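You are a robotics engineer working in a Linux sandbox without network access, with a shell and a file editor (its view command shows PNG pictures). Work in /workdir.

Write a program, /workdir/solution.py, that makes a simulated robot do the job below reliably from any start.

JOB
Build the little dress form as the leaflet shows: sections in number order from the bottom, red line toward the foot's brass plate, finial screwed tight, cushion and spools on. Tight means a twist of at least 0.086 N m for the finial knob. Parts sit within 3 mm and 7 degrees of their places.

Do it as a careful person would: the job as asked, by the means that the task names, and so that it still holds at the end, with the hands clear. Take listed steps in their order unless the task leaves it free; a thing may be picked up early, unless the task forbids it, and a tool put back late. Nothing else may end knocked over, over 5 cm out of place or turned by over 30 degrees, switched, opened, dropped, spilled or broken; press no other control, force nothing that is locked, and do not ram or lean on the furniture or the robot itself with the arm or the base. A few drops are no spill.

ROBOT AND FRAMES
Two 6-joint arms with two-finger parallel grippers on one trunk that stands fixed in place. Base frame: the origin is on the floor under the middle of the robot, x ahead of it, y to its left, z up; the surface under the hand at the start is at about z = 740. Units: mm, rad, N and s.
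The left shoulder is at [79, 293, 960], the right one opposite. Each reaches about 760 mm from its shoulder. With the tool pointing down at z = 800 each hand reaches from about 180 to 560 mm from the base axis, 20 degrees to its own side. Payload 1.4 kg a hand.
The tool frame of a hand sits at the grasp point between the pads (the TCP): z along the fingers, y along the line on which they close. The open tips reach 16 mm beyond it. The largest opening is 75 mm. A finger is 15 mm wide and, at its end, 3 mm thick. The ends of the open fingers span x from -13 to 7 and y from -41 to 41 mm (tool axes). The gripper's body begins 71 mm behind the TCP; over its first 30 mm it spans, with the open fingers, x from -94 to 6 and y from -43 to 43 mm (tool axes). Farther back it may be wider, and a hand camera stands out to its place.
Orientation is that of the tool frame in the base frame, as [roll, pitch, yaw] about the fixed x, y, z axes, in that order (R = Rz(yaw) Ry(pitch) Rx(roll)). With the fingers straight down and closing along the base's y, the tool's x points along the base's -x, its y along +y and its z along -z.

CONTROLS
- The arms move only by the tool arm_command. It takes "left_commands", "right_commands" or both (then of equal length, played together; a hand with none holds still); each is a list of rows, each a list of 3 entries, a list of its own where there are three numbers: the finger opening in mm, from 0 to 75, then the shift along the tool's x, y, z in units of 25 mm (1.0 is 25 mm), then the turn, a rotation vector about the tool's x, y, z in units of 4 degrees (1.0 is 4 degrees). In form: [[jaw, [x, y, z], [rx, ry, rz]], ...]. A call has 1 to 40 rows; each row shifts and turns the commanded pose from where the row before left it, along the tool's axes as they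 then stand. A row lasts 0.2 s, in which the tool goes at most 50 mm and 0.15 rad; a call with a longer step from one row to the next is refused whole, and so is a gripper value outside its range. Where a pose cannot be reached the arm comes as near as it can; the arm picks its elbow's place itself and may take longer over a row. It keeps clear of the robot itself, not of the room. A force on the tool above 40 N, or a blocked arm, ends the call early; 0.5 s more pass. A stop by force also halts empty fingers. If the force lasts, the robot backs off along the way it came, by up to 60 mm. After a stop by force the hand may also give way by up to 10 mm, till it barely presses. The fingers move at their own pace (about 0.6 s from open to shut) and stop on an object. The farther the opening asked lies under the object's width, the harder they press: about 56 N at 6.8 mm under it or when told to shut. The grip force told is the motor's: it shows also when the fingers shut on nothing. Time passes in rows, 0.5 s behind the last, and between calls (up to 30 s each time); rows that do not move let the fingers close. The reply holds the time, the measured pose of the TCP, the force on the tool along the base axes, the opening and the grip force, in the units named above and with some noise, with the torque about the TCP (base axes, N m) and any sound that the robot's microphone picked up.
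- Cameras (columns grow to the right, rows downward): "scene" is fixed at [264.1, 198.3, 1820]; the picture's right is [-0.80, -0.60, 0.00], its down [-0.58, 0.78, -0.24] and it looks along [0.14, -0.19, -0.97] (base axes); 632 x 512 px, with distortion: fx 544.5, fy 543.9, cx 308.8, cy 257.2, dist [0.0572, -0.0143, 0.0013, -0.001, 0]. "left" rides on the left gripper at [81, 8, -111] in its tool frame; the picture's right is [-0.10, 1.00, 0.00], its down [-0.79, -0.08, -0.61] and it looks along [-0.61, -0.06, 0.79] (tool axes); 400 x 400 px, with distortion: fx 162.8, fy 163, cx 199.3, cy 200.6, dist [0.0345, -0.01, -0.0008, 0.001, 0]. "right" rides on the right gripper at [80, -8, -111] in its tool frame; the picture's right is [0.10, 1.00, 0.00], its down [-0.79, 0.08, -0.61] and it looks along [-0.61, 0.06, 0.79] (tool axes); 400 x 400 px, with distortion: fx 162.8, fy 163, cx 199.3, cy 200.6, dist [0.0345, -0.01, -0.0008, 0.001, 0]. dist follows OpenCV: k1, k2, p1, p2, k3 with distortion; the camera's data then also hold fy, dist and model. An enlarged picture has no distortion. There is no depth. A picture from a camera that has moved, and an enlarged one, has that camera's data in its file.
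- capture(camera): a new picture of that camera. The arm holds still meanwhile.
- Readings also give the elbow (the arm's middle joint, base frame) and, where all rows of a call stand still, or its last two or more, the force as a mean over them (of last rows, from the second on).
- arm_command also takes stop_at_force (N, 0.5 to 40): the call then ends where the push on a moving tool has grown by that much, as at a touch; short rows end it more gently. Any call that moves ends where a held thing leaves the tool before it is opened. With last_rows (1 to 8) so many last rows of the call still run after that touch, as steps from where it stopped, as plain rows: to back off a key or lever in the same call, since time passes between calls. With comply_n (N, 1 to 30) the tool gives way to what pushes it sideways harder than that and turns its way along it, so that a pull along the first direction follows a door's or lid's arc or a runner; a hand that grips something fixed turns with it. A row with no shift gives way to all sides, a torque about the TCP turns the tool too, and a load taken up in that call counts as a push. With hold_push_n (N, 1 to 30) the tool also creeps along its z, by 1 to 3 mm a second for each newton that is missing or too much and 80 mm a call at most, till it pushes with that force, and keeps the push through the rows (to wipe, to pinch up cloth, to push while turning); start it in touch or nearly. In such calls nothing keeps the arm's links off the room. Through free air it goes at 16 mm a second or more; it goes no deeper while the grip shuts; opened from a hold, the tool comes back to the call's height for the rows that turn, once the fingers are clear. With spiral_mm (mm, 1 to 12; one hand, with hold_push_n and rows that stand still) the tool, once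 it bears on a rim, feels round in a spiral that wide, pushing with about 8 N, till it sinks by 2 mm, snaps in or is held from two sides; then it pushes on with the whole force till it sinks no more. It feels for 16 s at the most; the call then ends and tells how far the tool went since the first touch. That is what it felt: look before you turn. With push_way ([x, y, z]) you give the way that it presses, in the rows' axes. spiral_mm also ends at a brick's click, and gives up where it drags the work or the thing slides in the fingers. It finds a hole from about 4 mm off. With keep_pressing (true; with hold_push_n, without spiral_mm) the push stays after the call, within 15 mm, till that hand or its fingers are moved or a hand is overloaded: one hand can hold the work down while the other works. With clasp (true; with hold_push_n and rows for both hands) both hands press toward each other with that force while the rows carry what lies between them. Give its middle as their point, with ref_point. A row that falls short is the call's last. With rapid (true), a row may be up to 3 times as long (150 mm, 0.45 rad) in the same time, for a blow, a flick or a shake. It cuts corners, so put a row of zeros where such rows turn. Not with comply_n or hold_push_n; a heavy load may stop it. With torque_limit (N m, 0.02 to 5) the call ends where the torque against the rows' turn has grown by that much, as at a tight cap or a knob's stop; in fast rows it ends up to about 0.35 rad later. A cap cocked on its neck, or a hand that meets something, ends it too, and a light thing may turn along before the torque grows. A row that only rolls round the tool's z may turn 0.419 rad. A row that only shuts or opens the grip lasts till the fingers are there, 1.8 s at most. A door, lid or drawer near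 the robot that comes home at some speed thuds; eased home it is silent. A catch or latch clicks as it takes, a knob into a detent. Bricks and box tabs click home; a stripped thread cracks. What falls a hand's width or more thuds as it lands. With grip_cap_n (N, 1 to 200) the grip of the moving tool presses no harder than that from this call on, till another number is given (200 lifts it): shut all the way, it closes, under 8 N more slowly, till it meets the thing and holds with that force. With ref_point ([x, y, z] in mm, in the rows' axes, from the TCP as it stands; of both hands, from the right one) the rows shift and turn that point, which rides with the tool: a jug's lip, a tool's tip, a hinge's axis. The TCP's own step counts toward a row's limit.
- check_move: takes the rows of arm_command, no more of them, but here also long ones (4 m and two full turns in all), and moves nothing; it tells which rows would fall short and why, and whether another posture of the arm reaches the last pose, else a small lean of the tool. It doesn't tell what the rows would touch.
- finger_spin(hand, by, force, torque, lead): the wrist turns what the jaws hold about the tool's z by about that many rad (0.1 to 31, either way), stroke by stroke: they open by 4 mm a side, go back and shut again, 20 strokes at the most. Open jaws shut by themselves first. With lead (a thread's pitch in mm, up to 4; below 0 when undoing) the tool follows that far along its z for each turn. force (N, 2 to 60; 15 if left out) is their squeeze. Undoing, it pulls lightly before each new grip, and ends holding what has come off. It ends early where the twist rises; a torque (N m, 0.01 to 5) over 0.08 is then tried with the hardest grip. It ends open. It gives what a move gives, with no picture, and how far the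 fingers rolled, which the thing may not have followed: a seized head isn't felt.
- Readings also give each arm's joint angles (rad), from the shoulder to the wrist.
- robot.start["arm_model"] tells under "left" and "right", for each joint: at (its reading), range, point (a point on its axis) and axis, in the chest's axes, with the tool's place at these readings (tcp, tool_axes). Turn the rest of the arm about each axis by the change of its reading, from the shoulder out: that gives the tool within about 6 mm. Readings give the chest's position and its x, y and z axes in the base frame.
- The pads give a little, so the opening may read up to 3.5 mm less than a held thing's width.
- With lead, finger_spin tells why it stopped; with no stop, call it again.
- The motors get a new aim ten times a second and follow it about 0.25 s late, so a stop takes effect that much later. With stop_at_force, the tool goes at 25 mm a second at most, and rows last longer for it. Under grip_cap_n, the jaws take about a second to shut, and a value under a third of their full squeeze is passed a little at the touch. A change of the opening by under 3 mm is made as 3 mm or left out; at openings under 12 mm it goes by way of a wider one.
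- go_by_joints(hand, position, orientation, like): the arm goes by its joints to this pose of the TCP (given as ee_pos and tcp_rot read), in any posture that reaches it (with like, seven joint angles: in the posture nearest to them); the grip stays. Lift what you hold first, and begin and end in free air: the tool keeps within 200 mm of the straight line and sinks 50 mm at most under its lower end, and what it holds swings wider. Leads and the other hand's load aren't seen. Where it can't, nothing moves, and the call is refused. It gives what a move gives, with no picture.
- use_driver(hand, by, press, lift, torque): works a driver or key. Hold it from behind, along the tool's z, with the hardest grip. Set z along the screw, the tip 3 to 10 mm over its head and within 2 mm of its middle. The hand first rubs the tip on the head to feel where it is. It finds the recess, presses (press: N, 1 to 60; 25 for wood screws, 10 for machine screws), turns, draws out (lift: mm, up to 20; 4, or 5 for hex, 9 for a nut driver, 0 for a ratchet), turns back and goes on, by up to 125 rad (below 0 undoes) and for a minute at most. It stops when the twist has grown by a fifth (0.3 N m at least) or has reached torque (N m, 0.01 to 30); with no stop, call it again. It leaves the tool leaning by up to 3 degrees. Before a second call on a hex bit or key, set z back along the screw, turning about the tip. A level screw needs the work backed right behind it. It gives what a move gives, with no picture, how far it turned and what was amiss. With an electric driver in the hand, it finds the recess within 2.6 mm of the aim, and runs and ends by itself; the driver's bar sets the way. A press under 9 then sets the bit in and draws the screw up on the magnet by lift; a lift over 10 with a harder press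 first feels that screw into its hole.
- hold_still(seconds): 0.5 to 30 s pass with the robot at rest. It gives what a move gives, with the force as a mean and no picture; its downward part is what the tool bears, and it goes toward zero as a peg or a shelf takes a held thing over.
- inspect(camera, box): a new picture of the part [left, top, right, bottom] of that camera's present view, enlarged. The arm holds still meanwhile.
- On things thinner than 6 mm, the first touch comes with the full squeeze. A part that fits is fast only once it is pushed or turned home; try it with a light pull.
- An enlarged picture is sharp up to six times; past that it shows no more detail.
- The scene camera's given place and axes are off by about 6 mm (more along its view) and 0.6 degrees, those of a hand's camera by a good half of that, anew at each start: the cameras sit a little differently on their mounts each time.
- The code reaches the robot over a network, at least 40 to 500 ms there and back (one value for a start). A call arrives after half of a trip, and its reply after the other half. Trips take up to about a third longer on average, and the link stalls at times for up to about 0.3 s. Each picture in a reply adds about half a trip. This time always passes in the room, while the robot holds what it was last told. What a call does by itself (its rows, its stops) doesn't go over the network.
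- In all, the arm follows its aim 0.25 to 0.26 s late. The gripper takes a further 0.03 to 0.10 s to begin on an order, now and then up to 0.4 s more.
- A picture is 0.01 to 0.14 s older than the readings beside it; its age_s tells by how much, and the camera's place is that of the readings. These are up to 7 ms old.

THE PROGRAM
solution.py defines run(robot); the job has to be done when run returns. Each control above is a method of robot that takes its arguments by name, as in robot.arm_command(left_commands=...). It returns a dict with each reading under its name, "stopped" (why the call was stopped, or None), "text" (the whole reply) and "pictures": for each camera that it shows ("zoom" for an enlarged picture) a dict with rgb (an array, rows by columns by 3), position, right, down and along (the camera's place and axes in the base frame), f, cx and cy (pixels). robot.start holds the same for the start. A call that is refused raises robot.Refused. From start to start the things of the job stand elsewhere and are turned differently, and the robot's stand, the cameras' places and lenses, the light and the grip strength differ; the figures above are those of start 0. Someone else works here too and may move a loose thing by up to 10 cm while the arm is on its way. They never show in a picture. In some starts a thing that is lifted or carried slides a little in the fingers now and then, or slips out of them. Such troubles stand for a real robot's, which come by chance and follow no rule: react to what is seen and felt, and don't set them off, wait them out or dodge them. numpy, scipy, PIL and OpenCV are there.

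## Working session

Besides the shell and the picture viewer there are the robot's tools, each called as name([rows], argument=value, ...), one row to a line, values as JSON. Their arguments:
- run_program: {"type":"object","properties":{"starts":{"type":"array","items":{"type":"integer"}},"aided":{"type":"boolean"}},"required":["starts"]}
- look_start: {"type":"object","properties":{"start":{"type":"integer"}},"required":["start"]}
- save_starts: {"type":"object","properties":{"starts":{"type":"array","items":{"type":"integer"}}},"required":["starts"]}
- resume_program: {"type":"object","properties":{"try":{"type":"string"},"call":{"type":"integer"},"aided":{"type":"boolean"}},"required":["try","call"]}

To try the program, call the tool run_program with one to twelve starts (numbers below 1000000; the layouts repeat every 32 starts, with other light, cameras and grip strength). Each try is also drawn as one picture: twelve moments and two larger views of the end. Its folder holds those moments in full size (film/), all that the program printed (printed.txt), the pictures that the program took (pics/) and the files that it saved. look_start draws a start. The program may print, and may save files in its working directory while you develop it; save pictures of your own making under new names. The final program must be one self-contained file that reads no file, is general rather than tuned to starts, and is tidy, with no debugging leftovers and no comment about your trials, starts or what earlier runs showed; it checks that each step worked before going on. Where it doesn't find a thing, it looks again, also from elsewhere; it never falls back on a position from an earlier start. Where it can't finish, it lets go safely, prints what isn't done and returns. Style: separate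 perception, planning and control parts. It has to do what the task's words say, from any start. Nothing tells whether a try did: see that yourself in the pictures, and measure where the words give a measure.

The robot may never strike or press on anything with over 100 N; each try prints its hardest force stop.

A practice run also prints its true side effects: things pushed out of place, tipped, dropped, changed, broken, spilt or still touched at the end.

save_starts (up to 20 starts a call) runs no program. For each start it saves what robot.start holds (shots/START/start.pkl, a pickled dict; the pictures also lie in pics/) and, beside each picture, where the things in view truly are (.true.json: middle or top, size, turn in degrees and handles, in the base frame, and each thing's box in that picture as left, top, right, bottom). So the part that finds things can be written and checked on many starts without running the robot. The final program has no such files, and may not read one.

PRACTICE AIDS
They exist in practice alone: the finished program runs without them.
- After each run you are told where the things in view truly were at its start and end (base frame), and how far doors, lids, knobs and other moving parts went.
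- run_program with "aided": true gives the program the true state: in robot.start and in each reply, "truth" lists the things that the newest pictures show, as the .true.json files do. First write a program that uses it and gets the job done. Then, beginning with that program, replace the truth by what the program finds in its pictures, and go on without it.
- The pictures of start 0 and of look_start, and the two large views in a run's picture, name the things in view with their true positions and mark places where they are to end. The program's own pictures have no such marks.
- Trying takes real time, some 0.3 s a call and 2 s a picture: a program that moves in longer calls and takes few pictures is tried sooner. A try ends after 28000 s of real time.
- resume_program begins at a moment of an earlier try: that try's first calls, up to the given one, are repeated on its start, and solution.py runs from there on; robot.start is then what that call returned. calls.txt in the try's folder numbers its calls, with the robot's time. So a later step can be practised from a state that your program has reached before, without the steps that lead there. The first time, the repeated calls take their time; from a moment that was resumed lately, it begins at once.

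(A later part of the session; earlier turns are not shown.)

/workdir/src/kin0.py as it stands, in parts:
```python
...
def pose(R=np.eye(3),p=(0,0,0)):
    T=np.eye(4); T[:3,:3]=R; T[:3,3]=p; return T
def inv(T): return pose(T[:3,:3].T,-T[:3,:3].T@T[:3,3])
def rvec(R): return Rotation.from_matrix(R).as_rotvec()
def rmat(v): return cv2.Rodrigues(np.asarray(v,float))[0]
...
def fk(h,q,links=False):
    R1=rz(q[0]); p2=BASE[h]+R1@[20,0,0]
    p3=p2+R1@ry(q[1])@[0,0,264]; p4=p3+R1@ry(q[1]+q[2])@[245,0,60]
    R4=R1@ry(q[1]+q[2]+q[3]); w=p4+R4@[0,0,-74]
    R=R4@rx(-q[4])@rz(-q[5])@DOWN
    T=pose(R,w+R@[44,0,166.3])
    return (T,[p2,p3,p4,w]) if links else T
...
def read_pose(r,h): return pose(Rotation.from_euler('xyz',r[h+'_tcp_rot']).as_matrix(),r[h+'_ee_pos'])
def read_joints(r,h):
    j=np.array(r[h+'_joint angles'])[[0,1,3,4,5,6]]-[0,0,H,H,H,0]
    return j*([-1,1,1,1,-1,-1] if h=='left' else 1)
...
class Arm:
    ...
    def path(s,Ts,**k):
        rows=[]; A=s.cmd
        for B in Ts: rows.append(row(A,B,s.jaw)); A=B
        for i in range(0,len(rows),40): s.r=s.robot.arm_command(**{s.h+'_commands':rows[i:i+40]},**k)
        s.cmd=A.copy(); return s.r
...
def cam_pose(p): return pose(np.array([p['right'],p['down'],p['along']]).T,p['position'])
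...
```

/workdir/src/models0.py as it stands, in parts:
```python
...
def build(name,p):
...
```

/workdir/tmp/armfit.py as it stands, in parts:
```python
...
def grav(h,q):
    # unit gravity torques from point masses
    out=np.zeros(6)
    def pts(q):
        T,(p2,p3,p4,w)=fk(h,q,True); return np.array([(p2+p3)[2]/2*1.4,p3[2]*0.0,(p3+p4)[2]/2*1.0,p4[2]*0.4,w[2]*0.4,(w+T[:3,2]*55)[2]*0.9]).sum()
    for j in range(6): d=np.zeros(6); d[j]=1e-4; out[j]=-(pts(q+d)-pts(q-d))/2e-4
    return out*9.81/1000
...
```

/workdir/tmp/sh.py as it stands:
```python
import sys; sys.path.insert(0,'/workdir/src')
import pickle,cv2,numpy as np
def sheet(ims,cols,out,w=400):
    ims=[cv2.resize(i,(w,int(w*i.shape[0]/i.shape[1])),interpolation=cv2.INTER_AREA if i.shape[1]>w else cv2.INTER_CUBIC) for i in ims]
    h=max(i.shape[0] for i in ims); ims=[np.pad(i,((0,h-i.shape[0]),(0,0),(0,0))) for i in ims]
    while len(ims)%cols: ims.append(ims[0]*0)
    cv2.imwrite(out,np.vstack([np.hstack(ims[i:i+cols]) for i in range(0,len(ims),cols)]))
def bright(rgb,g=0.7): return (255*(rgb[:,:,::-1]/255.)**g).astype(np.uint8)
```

```bash
cd /workdir; cat runs/009_start0/out.txt; cat runs/009_start4/out.txt | cut -c1-110
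```

```text
z 880 q [ 792.9  436.2  115.7 -829.1 -263.3 -740.9] up [  0.  -20.8 -52.2  73.1   0.    0. ]
fast 0 e [  7.1 -13.8  -2.3   5.8  12.5   8.5] p [-0.7  0.8  5.6] creep [ 0.  -0.1 -0.1] F [ 0.5  1.4 -0.1]
fast 1 e [-0.8  2.1 -0.4 -4.9 -2.5  0.3] p [ 0.7  0.9 -0.5] creep [-0.1 -0.1 -0.1] F [-0.4  0.1  0.9]
fast 2 e [ 0.9  1.1 -1.3  2.8  1.7  2.2] p [-0.4 -0.2 -0.2] creep [-0.1 -0.1 -0.1] F [ 0.  -0.1  0.3]
fast 3 e [ 0.1 -0.1 -2.6  2.7 -3.  -1.6] p [-0.2  0.5  0.7] creep [ 0.  -0.1 -0.1] F [-1.1  0.5  0.7]
fast 4 e [-1.7 -1.3 -5.1  7.2  3.6  1.2] p [ 0.9 -0.9  1.6] creep [-0.1 -0.1 -0.1] F [-0.3  0.6  1.1]
slow 0 e [  1.6 -14.9  -0.8   3.    4.5   3.1] p [0.4 0.4 5.8] creep [ 0.  -0.1 -0.1] F [0.  0.1 0.8]
slow 1 e [ 5.8  7.7 -5.2  4.   6.4  8.6] p [-1.3  0.9 -1.8] creep [0.1 0.  0. ] F [-0.9 -0.9 -1.6]
slow 2 e [-3.3 -2.8 -4.8  3.7 -1.8 -7.4] p [ 1.7 -0.1  2.3] creep [ 0.  -0.1 -0.1] F [0.3 0.2 1. ]
slow 3 e [-0.1 -5.7  2.2  3.9 -3.4  1.8] p [-1.3 -0.5  1.5] creep [ 0.6  0.4 -0.5] F [-0.8  0.5  0.7]
slow 4 e [ 1.9  4.8 -4.   2.1  4.4  1.2] p [ 0.2  0.3 -0.9] creep [ 0.  -0.1 -0.1] F [-0.2  0.2  1.1]
big 0 e [  6.  -16.2   0.3   0.9  13.3  11.4] p [0.  0.8 6. ] creep [ 0.  -0.1 -0.1] F [0.3 0.  0.4]
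big 1 e [ -0.9   8.5 -12.6  16.9  -1.6  -5.8] p [-0.2 -0.6 -0.4] creep [ 0.   0.  -0.1] F [-0.6  0.   0.9]
big 2 e [ -4.2  -8.4  13.2 -11.   -6.7  -2. ] p [-0.1 -1.   0.1] creep [-0.1 -0.1 -0.3] F [ 0.  -0.2  0.4]
big 3 e [ 6.   0.7 -4.4  0.8  7.5  2.8] p [-0.2  1.6  0.8] creep [ 0.  -0.1 -0.1] F [ 0.1 -0.3  1.6]
big 4 e [-0.6  3.9 -0.7  3.  -2.1  0.8] p [-0.7 -0.5 -1.4] creep [ 0.  -0.1  0. ] F [-0.8 -0.1  0.4]
step 1 [-1.8  2.3 -2.1  4.2 -3.1  0.2] [-0.2 -0.5 -1.4] [-0.6  0.2  0.3]
step 2 [-1.3  6.2 -5.3  5.5 -2.3  0.1] [ 0.  -0.2 -3.1] [-1.3  0.3  0.4]
step 3 [-1.3  5.1 -7.4  8.8 -2.3  0.1] [ 0.  -0.2 -3.2] [-0.9  0.9  0.4]
step 4 [-1.3  6.1 -7.5  6.5 -0.8  0.5] [ 0.5 -0.  -4.5] [-0.8 -0.5  0.6]
step 5 [-2.   4.6 -5.3  5.9 -1.  -0.2] [ 0.4 -0.5 -5.5] [0.3 0.  1.1]
step 6 [-2.   8.1 -7.   5.4 -2.5 -0.6] [ 0.5 -0.1 -7.4] [ 0.9  0.  -0.8]
step 7 [-2.6  5.8 -3.5  3.7 -1.9 -1. ] [ 0.4 -0.7 -8.4] [ 0.1 -0.1  0.2]
step 8 [-2.7  6.7 -8.1  9.7 -1.3 -1.7] [ 0.5 -0.8 -8.7] [-1.8  0.2  0.3]
step 9 [-2.7  7.3 -8.9  7.1 -1.2 -0.9] [ 1.1 -0.2 -9.6] [-0.3  0.8  0.6]
step 10 [ -2.3   9.1 -13.7  12.9  -1.3  -1.3] [  1.   -0.1 -10.2] [0.  0.9 0.7]
z 1000 q [ 792.9  398.1 -311.5 -363.8 -263.3 -740.9] up [   0.    18.1 -106.6   88.5    0.     0. ]
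fast 0 e [  0.9  15.4 -11.4  11.4   5.9   3.7] p [ 0.4 -0.3 -3.2] creep [ 0.   0.  -0.1] F [0.9 1.1 0.9]
fast 1 e [  5.8   7.5 -10.8   4.9   7.2   1.5] p [ 0.   1.7 -0.1] creep [ 0.  -0.1  0. ] F [1.3 1.7 0.9]
fast 2 e [-0.2  1.6 -4.6  7.7 -5.   3.4] p [-1.3 -0.1  0.5] creep [ 0.1 -0.1  0. ] F [0.5 1.9 1.9]
fast 3 e [ -0.5 -10.1  15.2 -11.9   7.2  -0.3] p [ 0.6 -1.4 -0.1] creep [ 0.   0.  -0.1] F [1.3 1.4 1.8]
fast 4 e [ 2.9  5.5 -4.2 -0.2 -2.7  4.4] p [-0.6  1.9 -0.9] creep [ 0.  -0.1  0. ] F [1.  1.1 1.1]
slow 0 e [ 3.8 12.  -7.7 10.9  6.1  4.5] p [-1.  -0.1 -2.9] creep [ 0.  -0.1  0. ] F [0.9 1.6 0.4]
slow 1 e [ 2.4  1.  -0.2  0.2  3.4  0.3] p [-0.3  0.3 -0.4] creep [ 0.  -0.1  0. ] F [0.7 1.1 1.2]
slow 2 e [ 0.5  1.3 -6.7  4.3  2.6  2.8] p [0.3 0.1 1.2] creep [0. 0. 0.] F [0.3 2.3 1.2]
slow 3 e [-1.   7.8 -5.7  2.3 -0.3 -0.1] p [ 0.9  0.4 -1.5] creep [ 0.  -0.1  0. ] F [1.5 1.  1. ]
slow 4 e [ 2.9 -9.6 11.4 -9.6 -0.7 -0.7] p [-1.2  0.6  0.8] creep [ 0.  -0.1 -0.1] F [1.9 1.7 0.2]
big 0 e [ 4.9 12.6 -8.8 12.6  7.8  5.3] p [-1.3 -0.1 -2.9] creep [ 0.  -0.1 -0.1] F [1.7 1.5 0.9]
big 1 e [ 0.1  2.9 -5.2  3.4  3.3  0. ] p [ 0.6 -0.1  0.2] creep [ 0.  -0.1  0. ] F [1.4 1.2 0.6]
big 2 e [ 1.7  0.1  2.5 -4.4 -1.2  5. ] p [-0.5  1.  -0.6] creep [0. 0. 0.] F [1.3 1.2 0.5]
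big 3 e [-1.5  2.4 -7.3  6.8 -0.5 -3.6] p [ 0.5 -0.4  0.9] creep [ 0.  -0.1  0. ] F [0.6 2.  1.4]
big 4 e [ 1.5 -0.4  4.1 -6.  -0.6  2.2] p [-0.2  0.9 -0.8] creep [ 0.  -0.1  0. ] F [1.9 1.3 1.9]
step 1 [ 1.8 -0.6  4.1 -6.6  0.4  2.7] [-0.1  1.  -1.7] [1.3 1.9 0. ]
step 2 [ 0.2 -0.2  2.5 -3.4 -0.3  0.7] [ 0.1  0.3 -2.5] [1.8 2.5 0.5]
step 3 [-0.7 -2.8  6.7 -6.4 -0.3  0.2] [ 0.2 -0.1 -3.6] [2.  1.1 0.4]
step 4 [ 0.  -2.5  4.9 -4.4  0.6  0.7] [ 0.  -0.1 -4.3] [1.6 0.4 0.9]
step 5 [-0.5 -3.   6.1 -5.7 -0.3  0.4] [ 0.1 -0.1 -5.4] [0.8 0.  0.3]
step 6 [-0.5 -0.9  2.1 -3.7 -0.3  0.4] [ 0.4  0.2 -6.1] [1.6 1.7 0.7]
step 7 [-1.8 -3.   7.9 -5.6 -0.8 -1.3] [ 0.2 -0.7 -7.9] [0.9 0.6 0.9]
step 8 [-0.8 -5.1 12.3 -9.7 -0.3  0.1] [-0.1 -0.5 -9.2] [1.9 1.1 1.4]
step 9 [-1.4 -6.1 13.  -7.7 -0.7 -0.9] [ -0.4  -1.1 -10.1] [1.2 2.2 0.3]
step 10 [-0.5 -8.2 12.2 -6.6 -0.2  0.4] [ -0.8  -1.  -10.1] [1.3 1.5 0.8]
z 880 q [ 792.9  436.2  115.7 -829.1 -263.3 -740.9] up [  0.  -20.8 -52.2  73.1   0.    0. ]
fast 0 e [  6.4 -10.5 -11.   10.7   8.5   7.1] p [0.  2.  6.6] creep [ 0.  -0.1 -0.1] F [-0.8  0.9  0.6]
fast 1 e [-1.7 -1.9  2.8 -1.1  1.7 -0.4] p [ 0.4 -1.   0. ] creep [ 0.   0.  -0.1] F [0.3 0.6 0.3]
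fast 2 e [-0.1  4.9 -8.2  5.8 -1.  -2.4] p [0.6 0.7 0.2] creep [ 0.2 -0.2 -0.3] F [0.7 1.2 0. ]
fast 3 e [ 0.6 -0.7 -0.7  1.5 -6.1  2.6] p [-1.1  0.8  0.5] creep [-0.1 -0.1 -0.1] F [-0.1  0.1  0.1]
fast 4 e [  0.5  -7.2  15.3 -12.1   5.6  -3.9] p [-0.3 -1.5 -1.1] creep [ 0.  -0.1 -0.1] F [ 0.  -0.7  0.6]
slow 0 e [  4.3 -10.7  -9.6  10.3   9.2   6.7] p [0.5 1.1 6.3] creep [-0.1 -0.1 -0.1] F [1.  0.6 1.4]
slow 1 e [  0.3  -3.4  10.2 -10.8  -1.7   3.3] p [-0.7  0.  -1.1] creep [ 0.1 -0.1 -0.1] F [-0.5  0.8  1. ]
slow 2 e [ 0.1  2.9 -2.5  1.6  2.4 -0.2] p [ 0.4 -0.1 -0.5] creep [0. 0. 0.] F [-0.6 -0.1  0.9]
slow 3 e [ 1.2 -2.6  0.1 -1.5  2.7 -1.3] p [0.4 0.4 1. ] creep [ 0.   0.  -0.1] F [-0.4  0.   0.8]
slow 4 e [-1.1 -3.6  3.  -0.3 -2.  -0.6] p [-0.3 -0.5  0.6] creep [ 0.  -0.1 -0.1] F [0.7 0.  1. ]
big 0 e [  4.9 -12.   -3.7   6.5   9.8   9. ] p [-0.3  0.6  5.3] creep [ 0.  -0.1 -0.1] F [-0.4 -0.2  0.8]
big 1 e [-0.8  1.6 -4.8  8.1 -3.6 -1.8] p [-0.5 -0.2  0.5] creep [ 0.6  0.1 -0.9] F [-0.2  0.1  0.6]
big 2 e [ 2.1 -1.9 -0.5 -4.1  0.9 -2.7] p [0.5 1.4 1. ] creep [ 0.  -0.1  0. ] F [-0.5  0.5  0.5]
big 3 e [-2.1  0.4 -4.6  8.1  0.2  1.8] p [ 0.2 -1.   0.8] creep [ 0.   0.  -0.1] F [-0.3 -0.2  0.3]
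big 4 e [ 0.6  1.6 -5.4  4.6 -1.   0.5] p [0.  0.6 0.7] creep [ 0.  -0.1  0. ] F [-0.5 -0.2  1.2]
step 1 [ 0.8  4.8 -5.   1.1 -0.9  0.7] [ 0.3  1.  -1.5] [ 1.  -0.3  0.9]
step 2 [-0.4  4.3 -2.4  0.6 -2.7 -0.8] [ 0.   0.4 -3. ] [-1.1  0.1  0.1]
step 3 [ 0.6  3.5 -1.5 -1.1 -1.   0.5] [ 0.   0.6 -3.9] [0.7 0.2 0.7]
step 4 [ 0.4  2.2 -3.3  2.1 -1.   0.3] [ 0.   0.5 -4. ] [-0.5  1.5  1.2]
step 5 [ 0.4  3.3 -6.2  3.9 -1.   0.3] [ 0.3  0.8 -4.7] [-0.6  0.8  0.9]
step 6 [ 0.   2.9 -3.   2.7 -1.4  1.4] [-0.2  0.2 -6.4] [ 0.7 -0.7  0.4]
step 7 [ 0.4  1.9 -2.1  1.1 -1.   0.3] [-0.1  0.4 -7.2] [0.3 0.4 0.5]
step 8 [-1.5  0.1  1.8 -0.5 -1.5 -1.6] [ 0.  -0.6 -8.5] [0.4 0.2 0.4]
step 9 [-1.4 -0.  -0.9  2.4 -1.5 -1.5] [ 0.1 -0.4 -8.8] [-0.5  0.7  0.7]
step 10 [-1.   1.7 -4.3  3.9 -1.4 -1.1] [ 0.4  0.1 -9.6] [-0.9  0.6  0.4]
z 1000 q [ 792.9  398.1 -311.5 -363.8 -263.3 -740.9] up [   0.    18.1 -106.6   88.5    0.     0. ]
fast 0 e [5.8 9.  1.5 2.7 8.2 6.9] p [-1.5  0.2 -4.1] creep [ 0.  -0.1 -0.1] F [0.6 1.1 0.8]
fast 1 e [ 0.4  8.2 -8.7  2.5  2.4  4.7] p [ 1.   0.9 -0.8] creep [0. 0. 0.] F [1.2 2.1 0.2]
fast 2 e [ -4.1   4.4 -10.8  12.1  -4.5  -5.1] p [ 0.5 -1.   1. ] creep [ 0.  -0.1  0. ] F [1.4 1.  1.2]
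fast 3 e [ 0.5 -4.   3.4 -3.3 -1.9 -0.2] p [-0.4  0.3  0.7] creep [ 0.  -0.1  0. ] F [2.1 0.7 0.4]
fast 4 e [ 1.6 -1.6  5.1 -3.7  1.8 -0.1] p [-0.4  0.1 -0.7] creep [ 0.  -0.1  0.1] F [1.5 1.5 0.1]
slow 0 e [  6.3  19.3 -15.8  12.6  10.9   6.6] p [-0.2  1.1 -3.6] creep [-0.1 -0.4 -0.3] F [0.5 1.2 0.2]
slow 1 e [ 1.2  3.5 -3.   2.3  1.5  1.5] p [-0.1  0.3 -0.6] creep [0. 0. 0.] F [0.9 1.8 0.4]
slow 2 e [-5.1 -4.9  6.2 -4.2 -8.8 -1.9] p [ 0.2 -0.7  0.4] creep [0. 0. 0.] F [0.9 2.1 1.2]
slow 3 e [ 3.7  2.9 -3.6  0.8  5.9  1.7] p [ 0.   0.8 -0.2] creep [ 0.  -0.1  0. ] F [1.3 0.5 0.7]
slow 4 e [-0.1 -1.6  0.2  1.   1.9  0.2] p [ 0.  -0.5  0.5] creep [0.1 0.  0. ] F [1.4 1.9 1. ]
big 0 e [  6.3  17.7 -12.4   9.5   9.4  11.6] p [-0.6  1.3 -3.8] creep [ 0.  -0.1  0. ] F [1.7 1.6 0.5]
big 1 e [-0.8 -7.8 12.1 -6.7 -0.5 -5.5] p [-0.4 -1.  -0.2] creep [ 0.  -0.1  0. ] F [1.1 1.  0.9]
big 2 e [-2.9  0.8 -2.   2.9 -3.2 -0.1] p [ 0.3 -0.6  0.2] creep [0. 0. 0.] F [1.  1.8 0.3]
big 3 e [ 4.5  4.3 -7.5  1.4  3.5  1.1] p [0.  1.8 0.4] creep [-0.2 -0.4 -0.9] F [1.  1.2 0.7]
big 4 e [-2.9  0.8 -2.5 -0.8  1.1  2.8] p [ 1.4 -0.4  0.4] creep [ 0.   0.  -0.1] F [0.2 1.8 1.1]
step 1 [-3.5  0.9 -2.2  1.2  1.6  1.6] [ 1.3 -1.  -0.8] [0.8 1.6 0.3]
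step 2 [-3.3 -0.1 -4.4  4.3  1.6  1.8] [ 1.  -1.2 -0.9] [1.9 1.7 1.3]
step 3 [-2.3 -1.3 -1.5  0.3  2.7  3.4] [ 1.  -0.8 -2.1] [1.4 1.9 0.6]
step 4 [-3.  -2.2 -1.   2.2  2.5  2.3] [ 0.8 -1.4 -3. ] [1.6 1.6 0.3]
step 5 [-2.6 -2.6 -0.4  2.8  1.7  2.5] [ 0.4 -1.4 -4. ] [1.7 1.  0.7]
step 6 [-3.6 -1.9 -0.6  0.3  0.9  2.1] [ 1.1 -1.1 -5.1] [0.9 1.9 1.3]
step 7 [-4.  -4.   3.8 -2.1  0.8  1.7] [ 0.9 -1.5 -6.5] [1.5 1.3 0.7]
step 8 [-3.2 -3.1  2.2  1.5  2.3  1.8] [ 0.5 -1.8 -7.5] [1.8 1.7 1.6]
step 9 [-3.6 -4.7  6.7 -3.5  1.6  1.8] [ 0.7 -1.7 -9. ] [0.7 1.4 1.3]
step 10 [-3.5 -2.7  0.4  0.8  1.7  2. ] [ 0.9 -1.4 -9.1] [1.2 0.8 1. ]
```

```bash
cd /workdir; python3 - <<'E'
import sys; sys.path.insert(0,'tmp')
from sh import *
from kin0 import *
np.set_printoptions(precision=2,suppress=True,linewidth=170)
log=pickle.load(open('runs/008_start0/log.pkl','rb'))[1:]
T0=None
for tag,h,r,p in log:
    if h!='left' or tag.startswith('sidezz'): continue
    T=read_pose(r,h); C=cam_pose(p)
    if T0 is None or (tag=='side75' and first): T0=T; C0=C; q0=read_joints(r,h); first=T0[0,3]<300
    print(tag.ljust(8),T[:3,3]-T0[:3,3],rvec(T[:3,:3]@T0[:3,:3].T)*1e3,C[:3,3]-C0[:3,3],rvec(C[:3,:3]@C0[:3,:3].T)*1e3,(read_joints(r,h)-q0)*1e3)
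print(r, {k:v for k,v in p.items() if k!='rgb'})
E
```

```text
own75    [0. 0. 0.] [0. 0. 0.] [0. 0. 0.] [-0. -0.  0.] [0. 0. 0. 0. 0. 0.]
ownz75   [0. 0. 0.] [0. 0. 0.] [0. 0. 0.] [-0.    0.03 -0.02] [0. 0. 0. 0. 0. 0.]
own50    [-1.1 -0.7 -0.1] [-2.48  4.45 -0.89] [-0.8  0.1  0.5] [-3.53  3.87 -2.67] [ 2. -2.  2.  3.  0.  4.]
ownz50   [-1.1 -0.7 -0.1] [-2.48  4.45 -0.89] [-0.8  0.1  0.5] [-3.53  3.87 -2.67] [ 2. -2.  2.  3.  0.  4.]
own28    [-1.3 -0.7  0.1] [-1.18  2.93 -0.89] [-1.1 -0.1  0.6] [-2.74  2.59 -1.7 ] [ 2. -4.  2.  3.  0.  4.]
ownz28   [-1.3 -0.7  0.1] [-1.18  2.93 -0.89] [-1.1 -0.1  0.6] [-2.78  2.59 -1.67] [ 2. -4.  2.  3.  0.  4.]
own12    [-1.6 -1.1  0.1] [-1.18  2.93 -2.89] [-1.8  0.   0.7] [-2.8   2.89 -4.53] [ 2. -6.  4.  5.  2.  7.]
ownz12   [-1.6 -1.1  0.1] [-1.18  2.93 -2.89] [-1.8  0.   0.7] [-2.8   2.89 -4.53] [ 2. -6.  4.  5.  2.  7.]
own0     [-1.9 -1.3  0.1] [-2.47  4.46 -2.89] [-1.9 -0.1  0.8] [-4.15  4.32 -3.9 ] [ 4. -6.  4.  7.  2.  7.]
ownz0    [-1.9 -1.3  0.1] [-2.47  4.46 -2.89] [-1.9 -0.1  0.8] [-4.17  4.35 -3.9 ] [ 4. -6.  4.  7.  2.  7.]
side75   [0. 0. 0.] [0. 0. 0.] [0. 0. 0.] [-0.  0.  0.] [0. 0. 0. 0. 0. 0.]
sidez75  [0. 0. 0.] [0. 0. 0.] [0. 0. 0.] [-0.01  0.1  -0.  ] [0. 0. 0. 0. 0. 0.]
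side75   [-0.2 -0.2 -0.3] [-0.2   0.71 -0.68] [-0.2  0.  -0.3] [ 0.21  0.93 -0.43] [ 0.  0.  0. -2.  0.  0.]
sidez75  [-0.2 -0.2 -0.3] [-0.2   0.71 -0.68] [-0.2  0.  -0.3] [ 0.21  0.98 -0.47] [ 0.  0.  0. -2.  0.  0.]
side75   [-0.4 -0.2 -0.6] [-0.2   0.71 -0.68] [-0.3  0.  -0.5] [ 0.43  1.71 -0.82] [ 0.  0.  1. -2.  0.  0.]
sidez75  [-0.4 -0.2 -0.6] [-0.2   0.71 -0.68] [-0.3  0.  -0.5] [ 0.43  1.76 -0.81] [ 0.  0.  1. -2.  0.  0.]
side75   [-1.  0. -1.] [-0.61  2.12 -2.04] [-0.4  0.1 -0.7] [ 0.48  2.3  -1.09] [ 0.  0.  1. -2.  0.  2.]
sidez75  [-1.  0. -1.] [-0.61  2.12 -2.04] [-0.4  0.1 -0.7] [ 0.48  2.36 -1.13] [ 0.  0.  1. -2.  0.  2.]
side75   [-1.2 -0.2 -1.2] [ 1.32  2.67 -2.04] [-0.6  0.  -0.9] [ 0.56  3.04 -1.9 ] [-2.  2.  3. -2.  0.  2.]
sidez75  [-1.2 -0.2 -1.2] [ 1.32  2.67 -2.04] [-0.6  0.  -0.9] [ 0.61  3.06 -1.95] [-2.  2.  3. -2.  0.  2.]
side10   [-1.2 -0.3 -1.3] [ 0.91  4.08 -3.39] [-0.6 -0.1 -1. ] [ 0.68  3.51 -2.41] [-2.  2.  3. -2.  0.  2.]
sidez10  [-1.2 -0.3 -1.3] [ 0.91  4.08 -3.39] [-0.6 -0.1 -1. ] [ 0.72  3.57 -2.41] [-2.  2.  3. -2.  0.  2.]
side10   [-1.3 -0.3 -1.5] [ 0.91  4.08 -3.39] [-0.8 -0.3 -1.4] [ 0.74  3.9  -2.79] [-2.  2.  3. -2.  0.  2.]
sidez10  [-1.3 -0.3 -1.5] [ 0.91  4.08 -3.39] [-0.8 -0.3 -1.4] [ 0.74  3.9  -2.79] [-2.  2.  3. -2.  0.  2.]
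side10   [-1.5 -0.4 -1.7] [ 0.91  4.08 -3.39] [-0.9 -0.4 -1.5] [ 0.76  4.2  -3.23] [-2.  2.  3. -2.  0.  2.]
sidez10  [-1.5 -0.4 -1.7] [ 0.91  4.08 -3.39] [-0.9 -0.4 -1.5] [ 0.81  4.22 -3.28] [-2.  2.  3. -2.  0.  2.]
side10   [-1.5 -0.4 -1.8] [ 0.91  4.08 -3.39] [-0.9 -0.4 -1.7] [ 0.83  4.54 -3.46] [-2.  2.  5. -2.  0.  2.]
sidez10  [-1.5 -0.4 -1.8] [ 0.91  4.08 -3.39] [-0.9 -0.4 -1.7] [ 0.83  4.54 -3.46] [-2.  2.  5. -2.  0.  2.]
side10   [-1.6 -0.7 -2.2] [ 0.71  4.79 -4.07] [-0.9 -0.5 -1.8] [ 0.91  4.88 -3.84] [-2.  2.  5. -2.  0.  2.]
sidez10  [-1.6 -0.7 -2.2] [ 0.71  4.79 -4.07] [-0.9 -0.5 -1.8] [ 0.9   4.93 -3.84] [-2.  2.  5. -2.  0.  2.]
{'stopped': None, 'time': 86.8, 'left_ee_pos': [330.2, 131.3, 961.2], 'left_tcp_rot': [3.141, 0.745, 1.85], 'left_force': [-0.7, -0.8, 0.3], 'left_mean force': [-0.17, 0.18, 0.13], 'left_torque': [-0.01, 0.02, 0.0], 'left_finger_gap': 75.0, 'left_grasp_force': 0.1, 'left_joint angles': [0.353, -0.152, 0.0, 2.133, 0.661, 0.993, -0.787], 'left_elbow': [41.0, 307.1, 1220.8], 'right_ee_pos': [377.6, -68.1, 931.5], 'right_tcp_rot': [3.134, -0.002, 2.354], 'right_force': [-1.4, -1.3, -0.2], 'right_mean force': [-1.97, -0.87, -0.48], 'right_torque': [-0.01, -0.02, 0.03], 'right_finger_gap': 10.2, 'right_grasp_force': 0.1, 'right_joint angles': [0.52, 0.513, 0.0, 1.372, 1.251, 1.567, 1.307], 'right_elbow': [189.9, -226.0, 1190.1], 'chest position': [0.1, -0.1, 960.2], 'chest axes': [[1.0, 0.0, 0.0], [0.0, 1.0, 0.0], [0.0, 0.0, 1.0]], 'truth': [{'name': 'iron foot', 'centre': [544.0, 72.0, 763.0], 'size': [174.0, 116.0, 46.0], 'yaw': -90.0, 'tilt': 0, 'foot_top_z': [740.0, 786.0]}, {'name': 'pin cushion ring', 'centre': [523.0, 288.0, 750.0], 'size': [58.0, 58.0, 20.0], 'yaw': -89.0, 'tilt': 0, 'foot_top_z': [740.0, 760.0]}, {'name': 'turned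 pole', 'centre': [451.0, 446.0, 786.0], 'size': [24.0, 24.0, 93.0], 'yaw': 109.0, 'tilt': 0, 'foot_top_z': [740.0, 833.0]}, {'name': 'hem board', 'centre': [398.0, 20.0, 753.0], 'size': [86.0, 56.0, 26.0], 'yaw': -178.0, 'tilt': 0, 'foot_top_z': [740.0, 766.0]}, {'name': 'hem section', 'centre': [514.0, -302.0, 754.0], 'size': [87.0, 58.0, 29.0], 'yaw': -16.0, 'tilt': 0, 'foot_top_z': [740.0, 769.0]}, {'name': 'hip section', 'centre': [393.0, 153.0, 754.0], 'size': [87.0, 58.0, 29.0], 'yaw': -154.0, 'tilt': 0, 'foot_top_z': [740.0, 769.0]}, {'name': 'seat section', 'centre': [400.0, -126.0, 755.0], 'size': [82.0, 55.0, 29.0], 'yaw': -91.0, 'tilt': 0, 'foot_top_z': [740.0, 769.0]}, {'name': 'belly section', 'centre': [528.0, 429.0, 754.0], 'size': [70.0, 48.0, 29.0], 'yaw': 45.0, 'tilt': 0, 'foot_top_z': [740.0, 769.0]}, {'name': 'waist section', 'centre': [370.0, -339.0, 754.0], 'size': [68.0, 47.0, 29.0], 'yaw': 126.0, 'tilt': 0, 'foot_top_z': [740.0, 769.0]}, {'name': 'rib section', 'centre': [411.0, 285.0, 754.0], 'size': [76.0, 58.0, 29.0], 'yaw': -62.0, 'tilt': 0, 'foot_top_z': [740.0, 769.0]}, {'name': 'bust section', 'centre': [666.0, -321.0, 754.0], 'size': [82.0, 58.0, 29.0], 'yaw': 105.0, 'tilt': 0, 'foot_top_z': [740.0, 769.0]}, {'name': 'shoulder section', 'centre': [494.0, -173.0, 763.0], 'size': [87.0, 50.0, 47.0], 'yaw': 70.0, 'tilt': 0, 'foot_top_z': [740.0, 787.0]}, {'name': 'neck piece', 'centre': [331.0, -183.0, 749.0], 'size': [31.0, 31.0, 18.0], 'yaw': -70.0, 'tilt': 0, 'foot_top_z': [740.0, 758.0]}, {'name': 'short thread spool', 'centre': [404.0, -207.0, 756.0], 'size': [29.0, 29.0, 32.0], 'yaw': -54.0, 'tilt': 0, 'foot_top_z': [740.0, 772.0]}, {'name': 'short thread spool', 'centre': [632.0, -236.0, 756.0], 'size': [29.0, 29.0, 32.0], 'yaw': -86.0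, 'tilt': 0, 'foot_top_z': [740.0, 772.0]}, {'name': 'finial knob', 'centre': [635.0, -25.0, 754.0], 'size': [28.0, 28.0, 28.0], 'yaw': -107.0, 'tilt': 0, 'foot_top_z': [740.0, 768.0]}]} {'position': array([300.7, 263.4, 989.3]), 'right': array([0.98, 0.21, 0.07]), 'down': array([-0.03, -0.18,  0.98]), 'along': array([ 0.21, -0.96, -0.17]), 'f': 776.9, 'cx': 196.8, 'cy': 179.1, 'age_s': 0.027}
```

```bash
cd /workdir; df -h /workdir | tail -1; du -sh runs; python3 - <<'E'
import sys; sys.path.insert(0,'tmp')
from sh import *
from kin0 import *
from scipy.optimize import least_squares
np.set_printoptions(precision=2,suppress=True,linewidth=170)
for st in (0,2,6,9):
    log=pickle.load(open(f'runs/007_start{st}/log.pkl','rb'))
    for h in('left','right'):
        D=[(read_joints(l[3],h),read_pose(l[3],h),cam_pose(l[5])) for l in log if l[0]=='hand' and l[1]==h]
        M0=inv(D[0][1])@D[0][2]
        def res(x,mode):
            r=[]
            for q,T,C in D:
                B=pose(np.eye(3),x[6:9])@(fk(h,q) if mode else T)@pose(rmat(x[3:6]/1e3)@M0[:3,:3],x[:3])
                r.append(np.r_[B[:3,3]-C[:3,3],rvec(B[:3,:3]@C[:3,:3].T)*300])
            return np.ravel(r)
        for mode in(0,1):
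            s=least_squares(res,np.zeros(9),args=(mode,)); R=rmat(s.x[3:6]/1e3)@M0[:3,:3]
            print(st,h,mode,len(D),'M',s.x[:3],Rotation.from_matrix(R).as_euler('ZYX')*1e3,'off',s.x[6:9],'rms',np.sqrt((s.fun.reshape(-1,6)**2).mean(0)))
E
```

```text
/dev/vda        252G  2.7G   79G   4% /
512M	runs
0 left 0 21 M [  80.46    7.87 -110.95] [1669.47    0.36 -659.91] off [0.17 0.87 0.99] rms [0.17 0.22 0.13 0.27 0.31 0.15]
0 left 1 21 M [  80.36    7.88 -111.06] [1669.49    0.05 -659.44] off [0.06 0.88 0.87] rms [0.22 0.26 0.27 0.33 0.33 0.28]
0 right 0 33 M [  80.43   -7.86 -110.85] [1473.93   -0.17 -659.98] off [-0.5   0.49 -0.68] rms [0.19 0.13 0.13 0.31 0.32 0.2 ]
0 right 1 33 M [  80.35   -7.87 -111.06] [1474.14   -0.14 -659.62] off [-0.5   0.47 -0.92] rms [0.21 0.21 0.21 0.29 0.45 0.24]
2 left 0 27 M [  80.39    7.88 -110.7 ] [1667.88    0.61 -658.97] off [-0.5  -0.96  1.5 ] rms [0.17 0.19 0.16 0.16 0.24 0.19]
2 left 1 27 M [  80.55    8.   -110.48] [1667.96    0.69 -659.28] off [-0.49 -1.02  1.74] rms [0.17 0.25 0.26 0.21 0.38 0.25]
2 right 0 28 M [  80.4    -7.79 -110.76] [1472.21    0.03 -659.33] off [ 0.35 -0.8  -0.71] rms [0.16 0.15 0.15 0.23 0.22 0.2 ]
2 right 1 28 M [  80.46   -7.8  -110.85] [1472.22    0.17 -659.21] off [ 0.4  -0.7  -0.83] rms [0.17 0.21 0.23 0.22 0.34 0.22]
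6 left 0 27 M [  80.33    7.87 -110.84] [1668.1     0.47 -658.24] off [-0.62  0.63  1.02] rms [0.14 0.17 0.18 0.26 0.22 0.23]
6 left 1 27 M [  80.42    8.03 -110.42] [1668.22    0.57 -658.54] off [-0.7   0.48  1.51] rms [0.15 0.24 0.23 0.24 0.3  0.26]
6 right 0 30 M [  80.36   -7.82 -110.97] [1472.94    0.51 -658.98] off [-0.68 -0.05 -0.76] rms [0.19 0.21 0.2  0.27 0.21 0.21]
6 right 1 30 M [  80.36   -7.78 -110.85] [1473.01    0.72 -659.11] off [-0.62 -0.05 -0.67] rms [0.22 0.25 0.26 0.26 0.27 0.21]
9 left 0 33 M [  80.48    7.9  -110.73] [1667.72    0.22 -658.6 ] off [-0.23 -0.76  1.11] rms [0.15 0.14 0.18 0.19 0.21 0.21]
9 left 1 33 M [  80.44    7.88 -110.59] [1667.58    0.3  -658.61] off [-0.26 -0.69  1.3 ] rms [0.18 0.21 0.23 0.22 0.24 0.25]
9 right 0 30 M [  80.26   -7.87 -110.66] [1472.47    0.36 -658.64] off [ 0.31 -0.52 -0.58] rms [0.14 0.17 0.17 0.21 0.18 0.19]
9 right 1 30 M [  80.25   -7.92 -110.74] [1472.59    0.57 -658.88] off [ 0.31 -0.51 -0.72] rms [0.23 0.21 0.22 0.2  0.3  0.23]
```

```bash
cd /workdir
cat > src/a_geometry.py <<'E'
"""Builds the little dress form with two soft arms and their wrist cameras.

Units are mm, rad and N. A pose is a 4 x 4 matrix; a twist is a shift followed by a rotation vector.
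Each part has its origin in the middle of its underside, z up, and its front (red line, plate) at -y.
"""
import functools
import itertools
import math

import cv2
import numpy as np
from scipy import ndimage
from scipy.spatial.transform import Rotation

# ======================================================================================================
# Geometry and kinematics
# ======================================================================================================

TABLE = 740.0
UP = np.array([0.0, 0.0, 1.0])
norm = np.linalg.norm


def rx(a):
    c, s = math.cos(a), math.sin(a)
    return np.array([[1, 0, 0], [0, c, -s], [0, s, c]])


def ry(a):
    c, s = math.cos(a), math.sin(a)
    return np.array([[c, 0, s], [0, 1, 0], [-s, 0, c]])


def rz(a):
    c, s = math.cos(a), math.sin(a)
    return np.array([[c, -s, 0], [s, c, 0], [0, 0, 1]])


def pose(R=np.eye(3), p=(0, 0, 0)):
    T = np.eye(4)
    T[:3, :3], T[:3, 3] = R, p
    return T


def shift(x, y, z):
    return pose(p=(x, y, z))


def inv(T):
    return pose(T[:3, :3].T, -T[:3, :3].T @ T[:3, 3])


def carry(T, points):
    return np.asarray(points) @ T[:3, :3].T + T[:3, 3]


def nudge(t):
    """The pose of a twist."""
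    return pose(cv2.Rodrigues(np.array(t[3:], float))[0], t[:3])


def twist(T):
    """The twist of a pose."""
    return np.concatenate([T[:3, 3], Rotation.from_matrix(T[:3, :3]).as_rotvec()])


def adjoint(T):
    """Takes small twists from the frame T to its parent frame."""
    x, y, z = T[:3, 3]
    A = np.zeros((6, 6))
    A[:3, :3] = A[3:, 3:] = T[:3, :3]
    A[:3, 3:] = np.array([[0, -z, y], [z, 0, -x], [-y, x, 0]]) @ T[:3, :3]
    return A


def blend(A, B, share):
    """The pose that lies a share of the straight way from A to B."""
    return A @ nudge(twist(inv(A) @ B) * share)


def wrap(angle):
    return (angle + math.pi) % math.tau - math.pi


def heading(T):
    return math.atan2(T[1, 0], T[0, 0])


def lean(T):
    """How far the z axis of a pose is off the vertical."""
    return math.acos(np.clip(T[2, 2], -1, 1))


def standing(x, y, yaw=0.0):
    return pose(rz(yaw), (x, y, TABLE))


DOWN = np.diag([-1.0, 1.0, -1.0])


def tool(position, azimuth, tilt):
    """A hand whose fingers close level and point down, tilted forward along the azimuth."""
    return pose(rz(azimuth) @ ry(-tilt) @ DOWN, position)


SIDES = {"left": 1, "right": -1}
SHOULDER = {side: np.array([60.0, 300.0 * s, 960.0]) for side, s in SIDES.items()}
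MOUNT = {side: pose(rz(math.pi / 2 + 0.0977 * s) @ rx(-0.659), (80.4, 7.87 * s, -110.8))
         for side, s in SIDES.items()}
UPPER_ARM, FOREARM, WRIST, HAND = 264.0, np.array([245.0, 0.0, 60.0]), 74.0, np.array([44.0, 0.0, 166.3])
JOINT_LOW = np.array([-2.5, -1.536, -1.15, -3.107, -1.536, -2.059])
JOINT_HIGH = np.array([2.5, 2.059, 1.483, -0.035, 1.536, 2.059])
LINK_MASS = np.array([1.4, 1.0, 0.4, 0.4, 0.9])


def chain(side, q):
    """The tool's pose, and a point on each joint's axis and that axis."""
    turned = rz(q[0])
    shoulder = SHOULDER[side] + turned[:, 0] * 20
    elbow = shoulder + (turned @ ry(q[1]))[:, 2] * UPPER_ARM
    wrist = elbow + turned @ ry(q[1] + q[2]) @ FOREARM
    pitched = turned @ ry(q[1] + q[2] + q[3])
    knuckle = wrist - pitched[:, 2] * WRIST
    R = pitched @ rx(-q[4]) @ rz(-q[5]) @ DOWN
    points = np.array([SHOULDER[side], shoulder, elbow, wrist, knuckle, knuckle])
    axes = np.array([UP, turned[:, 1], turned[:, 1], turned[:, 1], -pitched[:, 0], R[:, 2]])
    return pose(R, knuckle + R @ HAND), points, axes


def forward(side, q):
    return chain(side, q)[0]


def joints(side, T):
    """The joint angles for a tool pose, and how far (rad) they stay inside their ranges."""
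    knuckle = T[:3, 3] - T[:3, :3] @ HAND - SHOULDER[side]
    turn = math.atan2(knuckle[1], knuckle[0])
    M = rz(-turn) @ T[:3, :3] @ DOWN
    pitch = math.atan2(M[0, 2], M[2, 2])
    out = math.hypot(knuckle[0], knuckle[1]) - 20 + WRIST * math.sin(pitch)
    high = knuckle[2] + WRIST * math.cos(pitch)
    forearm = math.hypot(FOREARM[0], FOREARM[2])
    cosine = (out ** 2 + high ** 2 - UPPER_ARM ** 2 - forearm ** 2) / (2 * UPPER_ARM * forearm)
    bend = math.acos(max(-1.0, min(1.0, cosine)))
    lift = math.atan2(out, high) - math.atan2(forearm * math.sin(bend), UPPER_ARM + forearm * math.cos(bend))
    elbow = bend - math.atan2(FOREARM[0], FOREARM[2])
    q = np.array([turn, lift, elbow, pitch - lift - elbow, math.asin(max(-1.0, min(1.0, M[1, 2]))),
                  math.atan2(-M[1, 0], M[1, 1])])
    return q, min((q - JOINT_LOW).min(), (JOINT_HIGH - q).min())


def gravity_torques(T, points, axes):
    """What the arm's own weight puts on each joint, in N m."""
    masses = np.array([(points[1] + points[2]) / 2, (points[2] + points[3]) / 2, points[3], points[4],
                       points[4] + T[:3, 2] * 55])
    torques = np.zeros(6)
    for joint, first in ((1, 0), (2, 1), (3, 3), (4, 4)):
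        x, y, _ = LINK_MASS[first:] @ (masses[first:] - points[joint])
        torques[joint] = (axes[joint, 1] * x - axes[joint, 0] * y) * 0.00981
    return torques
E
python3 - <<'E'
import sys; sys.path.insert(0,'src')
import a_geometry as g, kin0, numpy as np
q=np.array([.3,.4,.2,-1.,.3,.5])
print(abs(g.forward('left',q)-kin0.fk('left',q)).max(), g.joints('left',g.forward('left',q)), kin0.LO,kin0.HI)
exec(open('tmp/armfit.py').read().split('for st,(t')[0]); print(grav('left',q)*1000, g.gravity_torques(*g.chain('left',q))*1000)
T,P,A=g.chain('left',q)
for j in range(6):
    d=np.zeros(6); d[j]=1e-6; print(g.twist(g.forward('left',q+d)@g.inv(T))*1e6-np.r_[np.cross(P[j],A[j]),A[j]])
E
```

```text
0.0 (array([ 0.3,  0.4,  0.2, -1. ,  0.3,  0.5]), np.float64(0.9649999999999995)) [-2.5        -1.536      -1.53579633 -3.10679633 -1.536      -2.059     ] [ 2.5         2.059       1.48320367 -0.03479633  1.536       2.059     ]
[  -0.  9072.4 5643.4  548.2 -132.2   -0. ] [   0.  9072.4 5643.4  548.2 -132.2    0. ]
[ 0.  0.  0. -0.  0. -0.]
[ 0.  0.  0.  0. -0. -0.]
[ 0.  0.  0.  0. -0. -0.]
[ 0.  0.  0. -0.  0.  0.]
[-0.  0.  0. -0.  0.  0.]
[ 0.  0.  0.  0. -0. -0.]
```

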